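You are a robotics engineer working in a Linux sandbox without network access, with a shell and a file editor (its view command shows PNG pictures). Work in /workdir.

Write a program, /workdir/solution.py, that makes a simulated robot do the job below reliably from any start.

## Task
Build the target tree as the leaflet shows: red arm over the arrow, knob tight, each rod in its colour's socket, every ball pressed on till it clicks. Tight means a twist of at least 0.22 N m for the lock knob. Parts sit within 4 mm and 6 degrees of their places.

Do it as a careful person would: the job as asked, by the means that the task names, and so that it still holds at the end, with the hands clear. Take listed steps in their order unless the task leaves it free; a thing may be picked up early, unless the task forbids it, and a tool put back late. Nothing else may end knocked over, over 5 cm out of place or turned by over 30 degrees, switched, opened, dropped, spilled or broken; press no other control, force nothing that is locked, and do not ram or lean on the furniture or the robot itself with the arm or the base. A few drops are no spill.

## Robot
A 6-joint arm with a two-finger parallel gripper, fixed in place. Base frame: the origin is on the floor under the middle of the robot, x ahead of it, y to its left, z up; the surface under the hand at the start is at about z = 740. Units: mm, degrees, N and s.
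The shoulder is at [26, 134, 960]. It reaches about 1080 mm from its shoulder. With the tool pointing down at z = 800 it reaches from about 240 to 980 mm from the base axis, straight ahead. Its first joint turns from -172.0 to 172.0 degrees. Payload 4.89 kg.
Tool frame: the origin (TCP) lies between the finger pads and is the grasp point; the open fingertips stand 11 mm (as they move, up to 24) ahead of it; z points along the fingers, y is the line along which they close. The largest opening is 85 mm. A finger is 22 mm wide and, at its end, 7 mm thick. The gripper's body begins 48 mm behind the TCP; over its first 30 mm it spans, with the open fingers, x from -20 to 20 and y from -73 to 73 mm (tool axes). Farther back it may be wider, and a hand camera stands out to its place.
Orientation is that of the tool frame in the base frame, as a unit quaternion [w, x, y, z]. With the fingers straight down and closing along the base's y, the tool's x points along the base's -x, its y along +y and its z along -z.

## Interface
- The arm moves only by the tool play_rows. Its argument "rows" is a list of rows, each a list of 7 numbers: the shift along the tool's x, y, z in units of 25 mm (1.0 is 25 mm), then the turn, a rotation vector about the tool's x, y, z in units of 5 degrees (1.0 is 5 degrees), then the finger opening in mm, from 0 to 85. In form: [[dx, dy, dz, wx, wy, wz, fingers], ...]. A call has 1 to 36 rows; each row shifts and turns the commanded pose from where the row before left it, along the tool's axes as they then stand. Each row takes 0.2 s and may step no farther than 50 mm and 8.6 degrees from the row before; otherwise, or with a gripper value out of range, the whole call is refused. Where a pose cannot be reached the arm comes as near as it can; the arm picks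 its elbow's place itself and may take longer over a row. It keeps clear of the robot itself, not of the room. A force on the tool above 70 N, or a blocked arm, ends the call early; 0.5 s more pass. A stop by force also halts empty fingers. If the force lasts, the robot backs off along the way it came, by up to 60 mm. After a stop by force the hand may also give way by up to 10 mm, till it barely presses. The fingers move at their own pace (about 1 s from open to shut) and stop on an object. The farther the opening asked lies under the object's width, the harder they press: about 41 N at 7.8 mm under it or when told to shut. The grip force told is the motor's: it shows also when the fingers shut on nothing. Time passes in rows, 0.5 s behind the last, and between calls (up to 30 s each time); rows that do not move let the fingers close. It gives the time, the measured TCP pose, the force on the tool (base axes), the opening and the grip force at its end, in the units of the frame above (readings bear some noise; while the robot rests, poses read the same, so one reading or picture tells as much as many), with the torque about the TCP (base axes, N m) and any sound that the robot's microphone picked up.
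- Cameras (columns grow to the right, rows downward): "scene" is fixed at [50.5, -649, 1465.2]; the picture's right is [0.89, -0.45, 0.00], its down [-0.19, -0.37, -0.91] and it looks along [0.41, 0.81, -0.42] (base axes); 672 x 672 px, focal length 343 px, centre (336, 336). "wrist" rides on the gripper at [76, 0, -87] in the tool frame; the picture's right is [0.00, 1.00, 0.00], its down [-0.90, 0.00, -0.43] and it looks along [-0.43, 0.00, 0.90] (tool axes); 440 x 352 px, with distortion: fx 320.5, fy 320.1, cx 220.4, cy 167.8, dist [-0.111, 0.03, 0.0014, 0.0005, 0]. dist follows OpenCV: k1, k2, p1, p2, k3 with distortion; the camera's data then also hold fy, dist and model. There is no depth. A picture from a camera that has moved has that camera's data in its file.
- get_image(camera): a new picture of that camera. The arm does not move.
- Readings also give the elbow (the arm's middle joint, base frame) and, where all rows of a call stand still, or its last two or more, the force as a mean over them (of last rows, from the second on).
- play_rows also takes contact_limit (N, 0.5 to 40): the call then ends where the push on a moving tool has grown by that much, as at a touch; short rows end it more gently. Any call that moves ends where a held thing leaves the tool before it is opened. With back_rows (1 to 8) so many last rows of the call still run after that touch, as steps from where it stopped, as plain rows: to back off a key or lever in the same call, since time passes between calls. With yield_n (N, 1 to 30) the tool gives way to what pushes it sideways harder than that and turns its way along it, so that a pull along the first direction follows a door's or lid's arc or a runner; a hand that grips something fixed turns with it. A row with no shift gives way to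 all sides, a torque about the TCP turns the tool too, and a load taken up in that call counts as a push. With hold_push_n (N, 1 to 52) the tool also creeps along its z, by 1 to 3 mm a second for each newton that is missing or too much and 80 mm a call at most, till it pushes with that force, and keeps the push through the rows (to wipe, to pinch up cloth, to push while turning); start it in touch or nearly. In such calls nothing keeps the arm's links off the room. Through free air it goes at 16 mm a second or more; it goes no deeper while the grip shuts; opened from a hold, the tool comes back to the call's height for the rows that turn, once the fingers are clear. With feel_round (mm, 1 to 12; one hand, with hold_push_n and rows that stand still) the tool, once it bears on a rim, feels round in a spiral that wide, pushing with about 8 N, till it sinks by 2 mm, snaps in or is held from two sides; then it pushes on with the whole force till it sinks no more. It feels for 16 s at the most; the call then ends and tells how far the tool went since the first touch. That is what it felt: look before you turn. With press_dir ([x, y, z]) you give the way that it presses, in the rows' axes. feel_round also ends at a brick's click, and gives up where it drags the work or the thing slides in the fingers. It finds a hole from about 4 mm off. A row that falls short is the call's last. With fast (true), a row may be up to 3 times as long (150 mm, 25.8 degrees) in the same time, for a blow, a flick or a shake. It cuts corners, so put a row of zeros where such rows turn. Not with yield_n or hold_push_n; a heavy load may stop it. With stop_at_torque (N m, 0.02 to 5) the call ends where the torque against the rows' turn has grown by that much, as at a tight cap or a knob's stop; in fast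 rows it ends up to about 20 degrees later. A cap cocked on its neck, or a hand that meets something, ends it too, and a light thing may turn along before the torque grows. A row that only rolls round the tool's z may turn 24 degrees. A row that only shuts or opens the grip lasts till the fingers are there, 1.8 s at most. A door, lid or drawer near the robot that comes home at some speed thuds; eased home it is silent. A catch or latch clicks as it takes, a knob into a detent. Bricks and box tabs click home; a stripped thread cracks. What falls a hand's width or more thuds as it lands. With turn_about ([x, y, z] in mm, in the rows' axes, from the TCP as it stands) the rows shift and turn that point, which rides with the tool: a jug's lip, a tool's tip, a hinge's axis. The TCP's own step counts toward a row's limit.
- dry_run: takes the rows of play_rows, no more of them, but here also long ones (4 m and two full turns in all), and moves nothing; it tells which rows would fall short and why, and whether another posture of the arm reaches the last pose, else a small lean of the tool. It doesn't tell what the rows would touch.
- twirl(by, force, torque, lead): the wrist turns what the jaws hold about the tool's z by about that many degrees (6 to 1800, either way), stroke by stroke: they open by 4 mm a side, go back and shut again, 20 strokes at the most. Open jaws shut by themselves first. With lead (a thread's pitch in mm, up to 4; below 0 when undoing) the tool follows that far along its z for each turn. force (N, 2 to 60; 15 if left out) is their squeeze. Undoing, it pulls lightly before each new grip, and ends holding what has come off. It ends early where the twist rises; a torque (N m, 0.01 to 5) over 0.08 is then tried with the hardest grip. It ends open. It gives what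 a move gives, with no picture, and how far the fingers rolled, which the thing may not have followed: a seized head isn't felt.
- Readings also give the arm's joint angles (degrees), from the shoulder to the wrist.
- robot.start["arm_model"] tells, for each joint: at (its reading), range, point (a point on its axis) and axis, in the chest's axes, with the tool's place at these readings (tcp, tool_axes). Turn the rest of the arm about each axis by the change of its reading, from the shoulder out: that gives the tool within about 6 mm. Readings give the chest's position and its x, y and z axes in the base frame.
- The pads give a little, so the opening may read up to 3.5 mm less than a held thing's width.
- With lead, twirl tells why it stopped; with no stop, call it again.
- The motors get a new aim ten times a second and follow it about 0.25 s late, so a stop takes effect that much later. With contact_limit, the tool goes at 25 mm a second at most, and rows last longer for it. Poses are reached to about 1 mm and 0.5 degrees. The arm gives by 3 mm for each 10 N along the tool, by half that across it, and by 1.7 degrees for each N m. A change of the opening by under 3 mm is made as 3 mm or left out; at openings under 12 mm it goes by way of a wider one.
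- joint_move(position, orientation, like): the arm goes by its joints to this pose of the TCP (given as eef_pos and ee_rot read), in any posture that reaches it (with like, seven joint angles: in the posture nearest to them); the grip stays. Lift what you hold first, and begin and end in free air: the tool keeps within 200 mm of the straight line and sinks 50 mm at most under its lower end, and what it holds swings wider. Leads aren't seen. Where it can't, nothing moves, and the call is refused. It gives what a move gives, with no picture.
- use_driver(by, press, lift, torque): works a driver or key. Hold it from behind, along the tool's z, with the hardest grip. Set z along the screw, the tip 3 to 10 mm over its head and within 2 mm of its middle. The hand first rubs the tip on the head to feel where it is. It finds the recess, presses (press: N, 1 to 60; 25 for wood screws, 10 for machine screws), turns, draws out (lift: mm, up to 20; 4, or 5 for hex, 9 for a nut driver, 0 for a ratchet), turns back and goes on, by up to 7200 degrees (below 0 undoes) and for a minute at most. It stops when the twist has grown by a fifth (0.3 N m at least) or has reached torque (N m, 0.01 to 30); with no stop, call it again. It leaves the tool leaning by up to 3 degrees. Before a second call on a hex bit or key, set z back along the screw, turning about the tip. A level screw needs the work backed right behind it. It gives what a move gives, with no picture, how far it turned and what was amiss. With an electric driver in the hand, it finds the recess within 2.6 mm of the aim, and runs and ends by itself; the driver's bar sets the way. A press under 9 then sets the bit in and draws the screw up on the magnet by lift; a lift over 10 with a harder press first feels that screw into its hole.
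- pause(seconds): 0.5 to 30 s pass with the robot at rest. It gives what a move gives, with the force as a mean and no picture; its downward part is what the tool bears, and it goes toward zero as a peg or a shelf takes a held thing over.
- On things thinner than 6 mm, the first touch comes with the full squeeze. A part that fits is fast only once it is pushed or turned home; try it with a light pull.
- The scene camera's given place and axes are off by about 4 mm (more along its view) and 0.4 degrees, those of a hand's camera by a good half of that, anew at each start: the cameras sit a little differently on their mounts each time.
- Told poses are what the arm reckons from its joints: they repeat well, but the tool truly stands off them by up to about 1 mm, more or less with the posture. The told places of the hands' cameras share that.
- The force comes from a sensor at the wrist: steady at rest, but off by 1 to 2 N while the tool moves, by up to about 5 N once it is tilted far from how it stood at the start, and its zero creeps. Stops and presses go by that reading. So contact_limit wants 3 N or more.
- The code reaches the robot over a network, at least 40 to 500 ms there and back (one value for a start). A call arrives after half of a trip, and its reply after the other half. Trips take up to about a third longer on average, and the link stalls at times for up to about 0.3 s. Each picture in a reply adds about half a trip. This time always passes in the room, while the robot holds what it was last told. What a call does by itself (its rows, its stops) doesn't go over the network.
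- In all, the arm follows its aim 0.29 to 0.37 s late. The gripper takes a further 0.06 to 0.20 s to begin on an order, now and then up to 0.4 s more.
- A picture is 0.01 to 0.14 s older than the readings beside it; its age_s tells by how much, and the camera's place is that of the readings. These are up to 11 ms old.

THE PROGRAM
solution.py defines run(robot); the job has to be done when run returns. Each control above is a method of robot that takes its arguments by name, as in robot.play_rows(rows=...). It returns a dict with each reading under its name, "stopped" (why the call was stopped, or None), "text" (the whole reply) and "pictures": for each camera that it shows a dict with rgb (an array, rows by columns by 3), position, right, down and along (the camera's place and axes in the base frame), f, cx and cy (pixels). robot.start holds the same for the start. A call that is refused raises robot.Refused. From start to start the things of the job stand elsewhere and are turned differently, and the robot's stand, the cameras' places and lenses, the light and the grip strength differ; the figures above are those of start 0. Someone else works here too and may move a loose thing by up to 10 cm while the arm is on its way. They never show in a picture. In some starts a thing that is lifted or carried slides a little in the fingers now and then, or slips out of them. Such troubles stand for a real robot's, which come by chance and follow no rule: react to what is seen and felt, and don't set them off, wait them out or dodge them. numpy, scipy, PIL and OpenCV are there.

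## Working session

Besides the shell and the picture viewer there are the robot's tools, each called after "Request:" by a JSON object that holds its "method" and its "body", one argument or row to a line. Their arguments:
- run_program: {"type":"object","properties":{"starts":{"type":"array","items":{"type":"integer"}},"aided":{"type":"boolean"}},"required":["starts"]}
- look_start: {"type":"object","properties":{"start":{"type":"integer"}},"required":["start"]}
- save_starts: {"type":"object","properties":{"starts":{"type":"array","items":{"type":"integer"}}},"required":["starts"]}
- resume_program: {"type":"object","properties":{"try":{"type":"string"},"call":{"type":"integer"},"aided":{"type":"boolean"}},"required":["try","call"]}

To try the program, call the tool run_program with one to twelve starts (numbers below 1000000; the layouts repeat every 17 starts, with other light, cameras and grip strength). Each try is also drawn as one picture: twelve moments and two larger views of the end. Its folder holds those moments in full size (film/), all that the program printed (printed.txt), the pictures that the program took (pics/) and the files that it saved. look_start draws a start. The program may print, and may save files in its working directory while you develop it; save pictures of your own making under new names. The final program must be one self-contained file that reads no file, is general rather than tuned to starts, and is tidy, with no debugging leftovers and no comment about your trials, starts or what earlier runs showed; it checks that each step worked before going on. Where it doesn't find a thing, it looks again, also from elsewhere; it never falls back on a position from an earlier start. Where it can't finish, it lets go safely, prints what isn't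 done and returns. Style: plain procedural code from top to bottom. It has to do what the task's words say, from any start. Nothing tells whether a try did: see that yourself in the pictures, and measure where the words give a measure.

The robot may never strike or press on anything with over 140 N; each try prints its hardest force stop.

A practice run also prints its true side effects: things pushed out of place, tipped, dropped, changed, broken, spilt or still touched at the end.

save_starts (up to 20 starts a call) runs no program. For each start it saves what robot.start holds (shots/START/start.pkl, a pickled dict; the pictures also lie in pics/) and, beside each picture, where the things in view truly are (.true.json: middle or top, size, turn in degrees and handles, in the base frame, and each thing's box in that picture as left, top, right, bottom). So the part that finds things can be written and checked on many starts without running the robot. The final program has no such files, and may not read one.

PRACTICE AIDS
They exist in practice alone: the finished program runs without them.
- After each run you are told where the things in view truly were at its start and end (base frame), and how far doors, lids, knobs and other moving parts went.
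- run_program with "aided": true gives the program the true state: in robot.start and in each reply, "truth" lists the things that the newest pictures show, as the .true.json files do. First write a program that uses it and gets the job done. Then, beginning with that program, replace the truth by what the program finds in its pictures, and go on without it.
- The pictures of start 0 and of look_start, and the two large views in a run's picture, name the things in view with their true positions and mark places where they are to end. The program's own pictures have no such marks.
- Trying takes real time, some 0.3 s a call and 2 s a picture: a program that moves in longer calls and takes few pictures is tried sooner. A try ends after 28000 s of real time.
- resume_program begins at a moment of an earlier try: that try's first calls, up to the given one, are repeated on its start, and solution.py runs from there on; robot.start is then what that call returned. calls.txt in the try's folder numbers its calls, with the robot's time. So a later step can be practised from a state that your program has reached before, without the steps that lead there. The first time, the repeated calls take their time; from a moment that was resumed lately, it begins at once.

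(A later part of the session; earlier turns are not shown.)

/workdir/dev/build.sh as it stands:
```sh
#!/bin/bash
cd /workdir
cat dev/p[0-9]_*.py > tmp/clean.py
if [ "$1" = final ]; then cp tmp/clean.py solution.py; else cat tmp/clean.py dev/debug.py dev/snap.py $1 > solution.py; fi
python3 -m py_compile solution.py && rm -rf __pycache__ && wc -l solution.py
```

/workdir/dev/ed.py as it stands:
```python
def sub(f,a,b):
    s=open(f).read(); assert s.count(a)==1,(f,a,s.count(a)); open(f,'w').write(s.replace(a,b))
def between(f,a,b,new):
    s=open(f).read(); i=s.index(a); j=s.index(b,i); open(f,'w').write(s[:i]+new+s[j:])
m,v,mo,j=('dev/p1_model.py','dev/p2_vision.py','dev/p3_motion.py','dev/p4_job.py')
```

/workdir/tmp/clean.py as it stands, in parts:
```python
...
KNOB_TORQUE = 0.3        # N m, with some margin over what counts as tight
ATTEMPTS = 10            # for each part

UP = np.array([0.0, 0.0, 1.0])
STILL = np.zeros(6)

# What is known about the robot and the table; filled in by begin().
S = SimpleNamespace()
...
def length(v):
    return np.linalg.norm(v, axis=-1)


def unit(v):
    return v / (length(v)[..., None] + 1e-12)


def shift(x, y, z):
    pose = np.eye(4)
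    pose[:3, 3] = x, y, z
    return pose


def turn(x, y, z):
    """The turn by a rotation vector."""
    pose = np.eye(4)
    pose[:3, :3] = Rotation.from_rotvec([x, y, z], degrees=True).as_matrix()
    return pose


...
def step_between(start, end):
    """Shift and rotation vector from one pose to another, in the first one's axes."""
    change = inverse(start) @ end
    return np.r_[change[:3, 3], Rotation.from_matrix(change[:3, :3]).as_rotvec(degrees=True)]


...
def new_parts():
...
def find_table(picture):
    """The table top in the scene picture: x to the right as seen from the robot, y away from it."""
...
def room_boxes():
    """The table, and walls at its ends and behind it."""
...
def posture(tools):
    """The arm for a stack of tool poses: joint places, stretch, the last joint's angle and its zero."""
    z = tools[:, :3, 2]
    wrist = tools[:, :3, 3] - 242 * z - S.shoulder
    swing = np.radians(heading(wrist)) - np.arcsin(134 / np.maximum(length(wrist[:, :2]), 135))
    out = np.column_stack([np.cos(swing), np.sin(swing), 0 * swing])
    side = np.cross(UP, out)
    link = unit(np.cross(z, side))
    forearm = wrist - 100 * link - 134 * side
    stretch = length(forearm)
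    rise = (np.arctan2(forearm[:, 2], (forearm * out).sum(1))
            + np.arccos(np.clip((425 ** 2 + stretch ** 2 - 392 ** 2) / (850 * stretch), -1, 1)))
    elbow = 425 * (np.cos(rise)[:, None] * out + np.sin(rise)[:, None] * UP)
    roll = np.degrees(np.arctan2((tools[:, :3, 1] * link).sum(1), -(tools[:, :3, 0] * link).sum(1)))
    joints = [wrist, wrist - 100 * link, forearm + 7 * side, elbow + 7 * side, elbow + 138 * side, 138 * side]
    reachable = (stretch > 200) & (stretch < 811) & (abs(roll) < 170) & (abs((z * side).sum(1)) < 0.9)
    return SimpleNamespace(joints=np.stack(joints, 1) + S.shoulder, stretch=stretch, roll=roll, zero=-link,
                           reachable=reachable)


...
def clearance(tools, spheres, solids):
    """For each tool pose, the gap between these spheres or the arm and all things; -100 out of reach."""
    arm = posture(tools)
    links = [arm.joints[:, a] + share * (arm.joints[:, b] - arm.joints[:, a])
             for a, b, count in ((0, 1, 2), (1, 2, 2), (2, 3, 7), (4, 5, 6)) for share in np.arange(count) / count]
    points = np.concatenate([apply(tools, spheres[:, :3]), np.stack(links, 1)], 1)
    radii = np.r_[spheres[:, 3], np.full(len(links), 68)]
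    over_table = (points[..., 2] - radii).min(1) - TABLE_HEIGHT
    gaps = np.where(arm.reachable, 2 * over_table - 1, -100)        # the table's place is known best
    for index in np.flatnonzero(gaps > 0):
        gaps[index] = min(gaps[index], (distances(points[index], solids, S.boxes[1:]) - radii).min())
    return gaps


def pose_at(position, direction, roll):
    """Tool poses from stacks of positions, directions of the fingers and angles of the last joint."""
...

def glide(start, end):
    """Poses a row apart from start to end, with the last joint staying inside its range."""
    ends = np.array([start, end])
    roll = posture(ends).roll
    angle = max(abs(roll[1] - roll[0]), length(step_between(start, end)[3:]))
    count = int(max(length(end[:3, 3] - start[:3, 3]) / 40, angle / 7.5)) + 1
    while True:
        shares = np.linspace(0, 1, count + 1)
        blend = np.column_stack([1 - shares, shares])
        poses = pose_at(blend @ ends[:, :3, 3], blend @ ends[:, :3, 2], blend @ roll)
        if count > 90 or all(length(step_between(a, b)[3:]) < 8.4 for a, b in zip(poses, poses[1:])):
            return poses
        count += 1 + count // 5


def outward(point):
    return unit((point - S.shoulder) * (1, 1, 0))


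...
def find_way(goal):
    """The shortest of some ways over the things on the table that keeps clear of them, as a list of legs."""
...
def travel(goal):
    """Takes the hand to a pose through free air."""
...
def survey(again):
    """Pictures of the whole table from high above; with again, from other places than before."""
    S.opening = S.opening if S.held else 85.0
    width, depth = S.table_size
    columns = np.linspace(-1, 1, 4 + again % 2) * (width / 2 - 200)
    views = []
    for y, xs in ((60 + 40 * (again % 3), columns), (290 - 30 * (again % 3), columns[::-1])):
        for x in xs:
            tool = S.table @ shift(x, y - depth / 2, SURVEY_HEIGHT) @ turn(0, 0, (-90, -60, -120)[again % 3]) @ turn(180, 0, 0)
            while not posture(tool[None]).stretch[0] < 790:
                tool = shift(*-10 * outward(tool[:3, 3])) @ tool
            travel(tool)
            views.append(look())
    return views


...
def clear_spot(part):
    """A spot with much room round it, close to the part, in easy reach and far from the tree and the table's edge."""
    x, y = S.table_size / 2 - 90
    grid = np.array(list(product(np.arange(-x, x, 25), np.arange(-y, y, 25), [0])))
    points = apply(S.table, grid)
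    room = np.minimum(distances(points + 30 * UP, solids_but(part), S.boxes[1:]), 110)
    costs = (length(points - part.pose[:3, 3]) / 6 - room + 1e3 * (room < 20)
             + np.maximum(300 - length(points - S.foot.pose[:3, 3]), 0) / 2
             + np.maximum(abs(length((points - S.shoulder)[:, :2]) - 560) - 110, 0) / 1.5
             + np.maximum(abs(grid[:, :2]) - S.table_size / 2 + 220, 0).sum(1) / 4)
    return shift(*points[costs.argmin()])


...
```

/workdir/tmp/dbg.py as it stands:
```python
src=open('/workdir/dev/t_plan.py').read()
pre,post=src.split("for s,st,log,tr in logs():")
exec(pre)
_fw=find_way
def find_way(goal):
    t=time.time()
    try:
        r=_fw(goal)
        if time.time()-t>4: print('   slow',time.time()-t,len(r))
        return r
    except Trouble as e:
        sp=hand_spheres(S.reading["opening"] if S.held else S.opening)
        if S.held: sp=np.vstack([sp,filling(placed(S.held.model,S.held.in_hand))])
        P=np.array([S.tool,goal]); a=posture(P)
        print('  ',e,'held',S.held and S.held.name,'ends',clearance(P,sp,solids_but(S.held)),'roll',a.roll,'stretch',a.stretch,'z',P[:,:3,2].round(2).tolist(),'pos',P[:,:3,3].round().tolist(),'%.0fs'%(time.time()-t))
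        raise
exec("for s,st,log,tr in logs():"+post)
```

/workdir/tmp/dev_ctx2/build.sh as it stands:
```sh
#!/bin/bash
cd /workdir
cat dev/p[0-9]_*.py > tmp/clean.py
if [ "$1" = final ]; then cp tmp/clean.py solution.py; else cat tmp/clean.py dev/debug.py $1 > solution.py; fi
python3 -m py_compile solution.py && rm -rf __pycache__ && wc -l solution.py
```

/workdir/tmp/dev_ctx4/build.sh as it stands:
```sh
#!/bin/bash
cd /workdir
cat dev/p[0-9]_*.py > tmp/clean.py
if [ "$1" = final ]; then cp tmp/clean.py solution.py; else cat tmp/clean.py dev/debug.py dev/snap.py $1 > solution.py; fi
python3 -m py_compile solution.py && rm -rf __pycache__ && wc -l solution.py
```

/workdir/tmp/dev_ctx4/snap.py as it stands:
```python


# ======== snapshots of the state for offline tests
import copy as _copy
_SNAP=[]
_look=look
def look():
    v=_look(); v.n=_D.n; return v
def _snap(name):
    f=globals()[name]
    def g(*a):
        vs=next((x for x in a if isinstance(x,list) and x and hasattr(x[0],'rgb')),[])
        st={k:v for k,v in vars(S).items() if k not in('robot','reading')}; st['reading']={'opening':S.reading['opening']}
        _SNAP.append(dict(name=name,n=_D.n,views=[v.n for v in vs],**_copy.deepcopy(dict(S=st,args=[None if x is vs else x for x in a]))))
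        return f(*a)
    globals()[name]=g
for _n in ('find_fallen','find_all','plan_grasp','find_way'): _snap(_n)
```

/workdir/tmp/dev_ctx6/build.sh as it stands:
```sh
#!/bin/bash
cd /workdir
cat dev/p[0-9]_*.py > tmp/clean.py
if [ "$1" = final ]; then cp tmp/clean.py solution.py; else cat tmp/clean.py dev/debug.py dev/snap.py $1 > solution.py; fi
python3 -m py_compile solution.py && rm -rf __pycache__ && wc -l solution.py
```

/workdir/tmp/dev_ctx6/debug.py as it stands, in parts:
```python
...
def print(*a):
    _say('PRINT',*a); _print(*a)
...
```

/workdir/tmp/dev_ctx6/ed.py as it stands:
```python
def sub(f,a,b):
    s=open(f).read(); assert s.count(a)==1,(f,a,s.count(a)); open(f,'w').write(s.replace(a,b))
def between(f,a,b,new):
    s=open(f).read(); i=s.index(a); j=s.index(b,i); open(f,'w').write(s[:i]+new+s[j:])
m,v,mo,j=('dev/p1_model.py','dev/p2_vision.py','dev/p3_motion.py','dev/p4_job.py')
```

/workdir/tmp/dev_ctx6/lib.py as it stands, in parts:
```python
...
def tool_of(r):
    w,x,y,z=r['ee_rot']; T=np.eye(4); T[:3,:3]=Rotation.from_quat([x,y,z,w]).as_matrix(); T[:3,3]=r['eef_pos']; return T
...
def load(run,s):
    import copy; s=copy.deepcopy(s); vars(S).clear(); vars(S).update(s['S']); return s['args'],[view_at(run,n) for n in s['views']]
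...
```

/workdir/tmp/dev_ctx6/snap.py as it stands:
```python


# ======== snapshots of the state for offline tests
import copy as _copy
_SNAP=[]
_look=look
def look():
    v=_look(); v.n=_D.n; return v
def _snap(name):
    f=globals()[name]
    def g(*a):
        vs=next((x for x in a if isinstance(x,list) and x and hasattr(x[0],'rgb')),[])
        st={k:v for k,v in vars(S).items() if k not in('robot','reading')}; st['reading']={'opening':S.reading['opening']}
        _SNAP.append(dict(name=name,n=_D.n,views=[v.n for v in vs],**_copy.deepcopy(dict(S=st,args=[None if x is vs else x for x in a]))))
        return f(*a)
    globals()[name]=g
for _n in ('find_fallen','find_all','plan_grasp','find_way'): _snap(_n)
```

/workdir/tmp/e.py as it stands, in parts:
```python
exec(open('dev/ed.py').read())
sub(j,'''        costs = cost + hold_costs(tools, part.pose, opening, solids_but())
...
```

```bash
cd /workdir && python3 - <<'EOF'
exec(open('dev/ed.py').read())
sub(mo,'''    """The arm for a stack of tool poses: joint places, stretch, the last joint's angle and its zero."""''',
'''    """The arm for a stack of tool poses: joint places, stretch, gap to the mast, the last joint's angle and zero."""''')
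sub(mo,'''    return SimpleNamespace(joints=np.stack(joints, 1) + S.shoulder, stretch=stretch, roll=roll, zero=-link,
                           reachable=reachable)''',
'''    to_mast = 425 * (np.radians(np.interp(np.degrees(swing), *STEEPEST)) - rise)
    return SimpleNamespace(joints=np.stack(joints, 1) + S.shoulder, stretch=stretch, to_mast=to_mast, roll=roll,
                           zero=-link, reachable=reachable)''')
sub(mo,'''    gaps = np.where(arm.reachable, 2 * over_table - 1, -100)        # the table's place is known best
''','''    gaps = np.where(arm.reachable, np.minimum(2 * over_table - 1, arm.to_mast), -100)       # the table is known best
''')
sub(mo,'''    """Poses a row apart from start to end, with the last joint staying inside its range."""
    ends = np.array([start, end])
    roll = posture(ends).roll
''','''    """Poses a row apart from start to end, bending round the robot, with the last joint inside its range."""
    ends = np.array([start, end])
    roll, least = posture(ends).roll, np.minimum(reach_of(ends[:, :3, 3]), 520)
''')
sub(mo,'''        poses = pose_at(blend @ ends[:, :3, 3], blend @ ends[:, :3, 2], blend @ roll)
        if count > 90 or all(length(step_between(a, b)[3:]) < 8.4 for a, b in zip(poses, poses[1:])):
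            return poses
        count += 1 + count // 5


def outward(point):
    return unit((point - S.shoulder) * (1, 1, 0))
''','''        places = blend @ ends[:, :3, 3]
        places += np.maximum(blend @ least - reach_of(places), 0)[:, None] * outward(places)
        poses = pose_at(places, blend @ ends[:, :3, 2], blend @ roll)
        steps = np.array([step_between(a, b) for a, b in zip(poses, poses[1:])])
        if count > 90 or (length(steps[:, :3]).max() < 45 and length(steps[:, 3:]).max() < 8.4):
            return poses
        count += 1 + count // 5
''')
sub(mo,'''def glide(start, end):''','''def outward(points):
    return unit((points - S.shoulder) * (1, 1, 0))


def reach_of(points):
    return length((points - S.shoulder)[..., :2])


def glide(start, end):''')
sub(m,'''ATTEMPTS = 10            # for each part
''','''ATTEMPTS = 10            # for each part

# Angles of the first joint, and how far the upper arm may rise there before it leans on the robot's mast.
STEEPEST = (15, 30, 50, 70, 90), (122, 110, 105, 105, 98)
''')
sub(j,'''            while not posture(tool[None]).stretch[0] < 790:
                tool = shift(*-10 * outward(tool[:3, 3])) @ tool
            travel(tool)
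''','''            tools = np.array([shift(*out * outward(tool[:3, 3])) @ tool for out in sorted(range(-400, 200, 10), key=abs)])
            arm = posture(tools)
            travel(tools[((arm.stretch < 790) & (arm.to_mast > 30)).argmax()])
''')
sub(j,'''abs(length((points - S.shoulder)[:, :2]) - 560)''','''abs(reach_of(points) - 560)''')
EOF
cat dev/t_plan.py; cat dev/data.py
```

```text
exec(open('/workdir/dev/lib.py').read())
HE=pickle.load(open('/workdir/tmp/he2.pkl','rb')); rng=np.random.default_rng(int(sys.argv[1])); LIE=int(sys.argv[1])>0
def lie(p):
    h,low,rise={'rod':(33,6.7,-1),'knob':(21,14,0)}.get(p.kind) or (p.grips[0],p.widths[0]/2,19 if rng.random()<0.7 else rng.uniform(-80,19))
    while 1:
        q=p.pose[:3,3]+rng.random()*(S.foot.pose-p.pose)[:3,3]+rng.normal(0,50,3)
        P=shift(*q[:2],740+low)@turn(0,0,rng.random()*360)@turn(0,90-rise,0)@shift(0,0,-h); p.in_hand=P
        sp=filling(placed(p.model,p.in_hand))
        if on_table(sp[:,:3]).all() and (distances(sp[:,:3],solids_but(p),S.boxes[1:])>sp[:,3]).all(): return P
def info(p):
    p.in_hand=p.pose; sp=filling(placed(p.model,p.in_hand))
    d=[(distances(sp[:,:3],solids_but(p)[:0],[b])-sp[:,3]).min() for b in S.boxes[4:]]+[(distances(sp[:,:3],solids_but(p),[])-sp[:,3]).min()]
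    return '[leaf %.0f bh %.0f rh %.0f parts %.0f reach %.0f dir %.0f]'%(d[0],*d[2:],length((p.pose[:3,3]-S.shoulder)[:2]),(heading(p.pose[:3,2])-heading(outward(p.pose[:3,3]))+180)%360-180)
def lean(g): return np.degrees(np.arctan2((inverse(g.hold))[0,2],-g.hold[2,2]))
def carry(p,seat,g):
    S.opening=g.opening; S.held=None; find_way(backed_off(p.pose@g.hold,p.pose,HOVER))
    S.tool=backed_off(p.pose@g.hold,p.pose,40); S.held=p; p.in_hand=inverse(g.hold); S.reading={'opening':p.widths[-1]}
    c=seat_costs(p,seat,g.hold); sp=SPINS[c.argmin()] if seat is not S.hub.seat else np.eye(4)
    w=find_way(place_of(seat)@sp@shift(0,0,seat.depth+35)@g.hold)
    p.pose=place_of(seat)@sp; S.held=None; S.tool=p.pose@shift(0,0,60)@g.hold
    return '%.0f,b%.0f,c%.0f'%(lean(g),fingertip(p.widths[-1])-g.pinch[2],c.min())+(',h%.0f'%g.height if LIE and p.kind=='rod' else '')
for s,st,log,tr in logs():
    if len(sys.argv)>2 and str(s) not in sys.argv[2:]: continue
    S.gain=None; S.hand_eye=HE[s]; S.held=None; S.shoulder=np.array([60,0,960.])
    vs=[make_view(l[1],tool_of(l[2]),l[2]['opening']) for l in log if l[0]=='survey']
    find_table(st['pictures']['scene']); new_parts(); find_boxes(vs)
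    TP,TB=truth_parts(tr); S.tool=tool_of(log[7][2]); out=[]; t0=time.time()
    for p in S.parts:
        t=[t for t in TP if t.name==p.name.replace('lock ','').split(' for')[0]][0]; TP=[q for q in TP if q is not t]; p.pose=t.pose
    for p in S.parts[1:]:
        o=p.name[:2]+':'
        try:
            if LIE and p is not S.hub: p.pose=lie(p)
            for k in range(4):
                if g:=plan_grasp(p,p.seat): break
                seat=free_hole(p)
                if seat and (g:=plan_grasp(p,seat)): o+='UP'+carry(p,seat,g)+'>'
                elif g:=plan_grasp(p,None):
                    S.opening=g.opening; S.held=None; find_way(backed_off(p.pose@g.hold,p.pose,HOVER)); t1=angle_between(p.pose[:3,2],UP)
                    S.tool=backed_off(p.pose@g.hold,p.pose,40); p.in_hand=inverse(g.hold); S.held=p; p.pose=S.tool@p.in_hand; S.reading={'opening':p.widths[-1]}
                    T=over_clear_spot(p); find_way(shift(0,0,25)@T); p.pose=T@p.in_hand; t2=angle_between(p.pose[:3,2],UP); S.held=None; S.tool=shift(0,0,60)@T
                    if t2<16: p.pose=shift(*p.pose[:2,3],740)
                    o+='MOVE%.0f-%.0f>'%(t1,t2)
                else: raise Trouble('NONE'+info(p))
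            else: raise Trouble('NONE2'+info(p))
            o+=carry(p,p.seat,g)
        except Trouble as e: o+=str(e).upper(); p.pose=place_of(p.seat); S.held=None; S.tool=tool_of(log[7][2])
        out.append(o)
    print(s,' '.join(out),'%.0fs'%(time.time()-t0),flush=True)
import pickle,glob,numpy as np
def logs():
    for f in sorted(glob.glob('/workdir/runs/01[12]_start*/log.pkl')):
        st,log=pickle.load(open(f,'rb')); allt={}
        for tr in [st['truth']]+[l[3] for l in log]:
            for t in tr: allt[(t['name'],tuple(np.round(np.array(t['centre'])/20)))]=t
        yield int(f.split('start')[1].split('/')[0]),st,log,list(allt.values())
```

```bash
cd /workdir && cat > dev/t_start.py <<'EOF'
exec(open('dev/lib.py').read())
rng=np.random.default_rng(0)
def look(): return None
worst=[]
def travel(goal):
    legs=find_way(goal); P=np.concatenate([S.tool[None]]+legs); a=posture(P)
    st=np.array([step_between(x,y) for x,y in zip(P,P[1:])]) if len(P)>1 else np.zeros((1,6))
    worst.append((a.to_mast[1:].min(initial=999),length(st[:,:3]).max(),length(st[:,3:]).max(),len(legs),P[:,2,3].min())); S.tool=goal
for run in sorted(glob.glob('runs/019_*')+glob.glob('runs/022_*')):
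    start=pickle.load(open(run+'/log.pkl','rb'))[0]
    vars(S).clear(); S.held=None; S.opening=85.; S.shoulder=np.add(start["chest position"], start["arm_model"]["point"][0]); new_parts()
    find_table(start['pictures']['scene']); S.boxes=room_boxes(); out=[]; t=time.time()
    for k in range(8):
        worst.clear()
        if k==0: S.tool=tool_of(start); S.tool[2,3]=max(1080,S.tool[2,3])
        else:
            while 1:
                S.tool=shift(*S.shoulder[:2],1080)@turn(0,0,rng.uniform(-25,90))@shift(rng.uniform(360,680),0,0)@turn(0,0,rng.uniform(-60,60))@turn(0,180,0)
                a=posture(S.tool[None])
                if a.to_mast[0]>-15 and a.reachable[0]: break
        m0=posture(S.tool[None]).to_mast[0]
        try: survey(k%3 if k else 0); w=np.array(worst); out.append('%.0f>%.0f/%d'%(m0,w[:,0].min(),w[:,3].max())); assert w[:,1].max()<50 and w[:,2].max()<8.6 and w[:,4].min()>1070
        except Trouble as e: out.append('FAIL(%.0f %s)'%(m0,e))
    print(run[5:],S.shoulder.round(),' '.join(out),'%.0fs'%(time.time()-t))
EOF
OMP_NUM_THREADS=1 python3 dev/t_start.py
```

```text
019_start51 [ 60.   0. 960.] 151>146/1 85>90/1 355>139/1 236>154/1 230>194/1 372>162/1 227>121/1 309>134/1 5s
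019_start52 [ 60.   0. 960.] 233>129/1 127>131/1 176>191/1 112>121/1 148>160/1 358>266/1 276>154/1 129>120/1 5s
019_start53 [ 60.  -0. 960.] 220>58/1 34>59/1 362>125/1 376>58/1 133>89/1 38>73/1 150>58/1 128>89/1 5s
019_start54 [ 60.   0. 960.] 239>138/1 398>165/1 295>150/1 403>164/1 292>180/1 114>126/1 247>155/1 329>194/1 5s
019_start55 [ 60.  -0. 960.] 75>52/1 -6>34/1 281>168/1 286>88/1 409>127/1 120>145/1 266>88/1 195>128/1 5s
019_start56 [ 60.  -0. 960.] 247>32/1 329>71/1 324>112/1 136>32/1 365>71/1 230>112/1 130>32/1 34>57/1 5s
019_start57 [ 60.  -0. 960.] 231>119/1 281>132/1 147>169/1 357>119/1 83>119/1 276>198/1 387>119/1 99>120/1 5s
019_start58 [ 60.   0. 960.] 233>124/1 208>123/1 83>93/1 -2>18/1 213>127/1 382>235/1 175>115/1 130>168/1 5s
019_start59 [ 60.   0. 960.] 134>135/1 59>94/1 229>212/1 258>135/1 41>76/1 217>212/1 388>135/1 101>75/1 5s
019_start60 [ 60.   0. 960.] 218>111/1 111>57/1 56>30/1 147>111/1 309>129/1 213>185/1 253>111/1 216>119/1 5s
019_start61 [ 60.  -0. 960.] 234>131/1 6>31/1 118>129/1 263>155/1 104>95/1 157>163/1 92>98/1 255>162/1 5s
019_start62 [ 60.   0. 960.] 46>63/1 279>144/1 123>132/1 405>140/1 338>193/1 284>232/1 87>117/1 201>193/1 5s
022_start73 [ 60.  -0. 960.] 311>37/1 377>58/1 233>98/1 350>37/1 225>58/1 222>98/1 245>37/1 244>58/1 6s
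022_start74 [ 60.   0. 960.] 61>74/1 102>118/1 122>135/1 119>117/1 79>89/1 80>54/1 245>117/1 281>150/1 5s
022_start75 [ 60.  -0. 960.] 306>120/1 187>159/1 154>193/1 163>120/1 304>159/1 140>92/1 114>119/1 327>127/1 5s
022_start76 [ 60.   0. 960.] 270>127/1 372>144/1 361>234/1 91>97/1 107>114/1 24>57/1 138>87/1 145>168/1 5s
022_start77 [ 60.  -0. 960.] 206>116/1 67>32/1 186>191/1 167>106/1 415>186/1 282>146/1 190>112/1 74>113/1 5s
022_start78 [ 60.   0. 960.] 233>124/1 155>182/1 105>85/1 99>74/1 237>130/1 334>170/1 4>24/1 204>147/1 5s
022_start79 [ 60.  -0. 960.] 309>128/1 399>154/1 232>230/1 351>151/1 211>190/1 232>230/1 1>22/1 152>98/1 5s
022_start80 [ 60.   0. 960.] 234>113/1 79>70/1 44>60/1 281>113/1 293>153/1 222>192/1 170>113/1 144>88/1 5s
022_start81 [ 60.   0. 960.] 234>128/1 278>141/1 231>231/1 133>131/1 172>176/1 214>167/1 317>136/1 408>160/1 5s
022_start82 [ 60.  -0. 960.] 236>148/1 312>239/1 171>140/1 249>199/1 278>183/1 89>121/1 256>199/1 297>162/1 5s
```

```bash
cd /workdir && OMP_NUM_THREADS=1 timeout 550 python3 tmp/dbg.py 0 2>&1 | cut -c1-260
```

```text
17 hu:0,b10,c0 lo:0,b10,c1 la:-0,b20,c0 gr:-10,b12,c0 bl:0,b12,c0 or:-0,b12,c0 ye:0,b12,c0 re:-0,b12,c0 ba:-0,b15,c0 ba:0,b15,c0 ba:-0,b15,c0 ba:0,b15,c0 ba:-20,b15,c0 7s
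18 hu:0,b10,c0 lo:0,b10,c1 la:-0,b20,c0 gr:-30,b12,c0 bl:0,b12,c0 or:-10,b12,c0 ye:0,b12,c0 re:-0,b12,c0 ba:0,b15,c0 ba:0,b15,c0 ba:-10,b15,c0 ba:0,b15,c0 ba:-40,b14,c0 9s
19 hu:0,b10,c0 lo:0,b10,c1 la:-0,b20,c0 gr:0,b12,c0 bl:0,b12,c0 or:0,b12,c0 ye:0,b12,c0 re:0,b12,c0 ba:-0,b15,c0 ba:0,b15,c0 ba:-0,b15,c0 ba:0,b15,c0 ba:-10,b15,c0 7s
20 hu:-0,b10,c0 lo:0,b10,c1 la:0,b20,c0 gr:0,b12,c0 bl:-10,b12,c0 or:-10,b12,c0 ye:0,b12,c0 re:0,b12,c0 ba:0,b15,c0 ba:0,b15,c0 ba:0,b15,c0 ba:-10,b15,c0 ba:-40,b14,c0 7s
21 hu:-0,b10,c0 lo:0,b10,c1 la:-0,b20,c0 gr:0,b12,c0 bl:0,b12,c0 or:0,b12,c0 ye:0,b12,c0 re:0,b12,c0 ba:0,b15,c0 ba:0,b15,c0 ba:-20,b15,c0 ba:-20,b15,c0 ba:0,b15,c0 6s
22 hu:0,b10,c0 lo:0,b10,c1 la:0,b20,c0 gr:0,b12,c0 bl:-0,b12,c0 or:0,b12,c0 ye:0,b12,c0 re:0,b12,c0 ba:0,b15,c0 ba:-0,b15,c0 ba:-0,b15,c0 ba:0,b15,c0 ba:-10,b15,c0 7s
23 hu:0,b10,c0 lo:-0,b10,c1 la:0,b20,c0 gr:-10,b12,c0 bl:0,b12,c0 or:0,b12,c0 ye:-10,b12,c0 re:-0,b12,c0 ba:-10,b15,c0 ba:-10,b15,c0 ba:0,b15,c0 ba:0,b15,c0 ba:-20,b15,c0 8s
24 hu:-0,b10,c0 lo:-0,b10,c1 la:0,b20,c0 gr:-10,b12,c0 bl:-0,b12,c0 or:-20,b12,c0 ye:0,b12,c0 re:0,b12,c0 ba:-30,b14,c0 ba:0,b15,c0 ba:-30,b14,c0 ba:-0,b15,c0 ba:-10,b15,c0 11s
25 hu:0,b10,c0 lo:0,b10,c1 la:0,b20,c0 gr:-10,b12,c0 bl:-0,b12,c0 or:0,b12,c0 ye:0,b12,c0 re:-0,b12,c0 ba:0,b15,c0 ba:-10,b15,c0 ba:0,b15,c0 ba:-0,b15,c0 ba:-20,b15,c0 6s
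26 hu:0,b10,c0 lo:0,b10,c1 la:-0,b20,c0 gr:0,b12,c0 bl:0,b12,c0 or:0,b12,c0 ye:0,b12,c0 re:0,b12,c0 ba:0,b15,c0 ba:0,b15,c0 ba:-10,b15,c0 ba:0,b15,c0 ba:-30,b14,c0 8s
28 hu:0,b10,c0 lo:0,b10,c1 la:0,b20,c0 gr:0,b12,c0 bl:0,b12,c0 or:0,b12,c0 ye:0,b12,c0 re:0,b12,c0 ba:0,b15,c0 ba:0,b15,c0 ba:-0,b15,c0 ba:0,b15,c0 ba:-30,b14,c0 7s
29 hu:-0,b10,c0 lo:-0,b10,c1 la:-10,b20,c0 gr:0,b12,c0 bl:-20,b12,c0 or:0,b12,c0 ye:0,b12,c0 re:0,b12,c0 ba:0,b15,c0 ba:0,b15,c0 ba:0,b15,c0 ba:-30,b14,c0 ba:0,b15,c0 9s
31 hu:-0,b10,c0 lo:-0,b10,c1 la:-40,b15,c0 gr:0,b12,c0 bl:-30,b12,c0 or:0,b12,c0 ye:0,b12,c0 re:0,b12,c0 ba:0,b15,c0 ba:-0,b15,c0 ba:0,b15,c0 ba:-40,b14,c0 ba:0,b15,c0 11s
32 hu:-0,b10,c0 lo:0,b10,c1 la:-0,b20,c0 gr:0,b12,c0 bl:-20,b12,c0 or:0,b12,c0 ye:0,b12,c0 re:-10,b12,c0 ba:-20,b15,c0 ba:0,b15,c0 ba:-0,b15,c0 ba:-30,b14,c0 ba:-10,b15,c0 9s
33 hu:0,b10,c0 lo:0,b10,c1 la:0,b20,c0 gr:0,b12,c0 bl:0,b12,c0 or:0,b12,c0 ye:0,b12,c0 re:0,b12,c0 ba:0,b15,c0 ba:0,b15,c0 ba:0,b15,c0 ba:-0,b15,c0 ba:-0,b15,c0 7s
```

```bash
cd /workdir && dev/build.sh
```

```text
1599 solution.py
```

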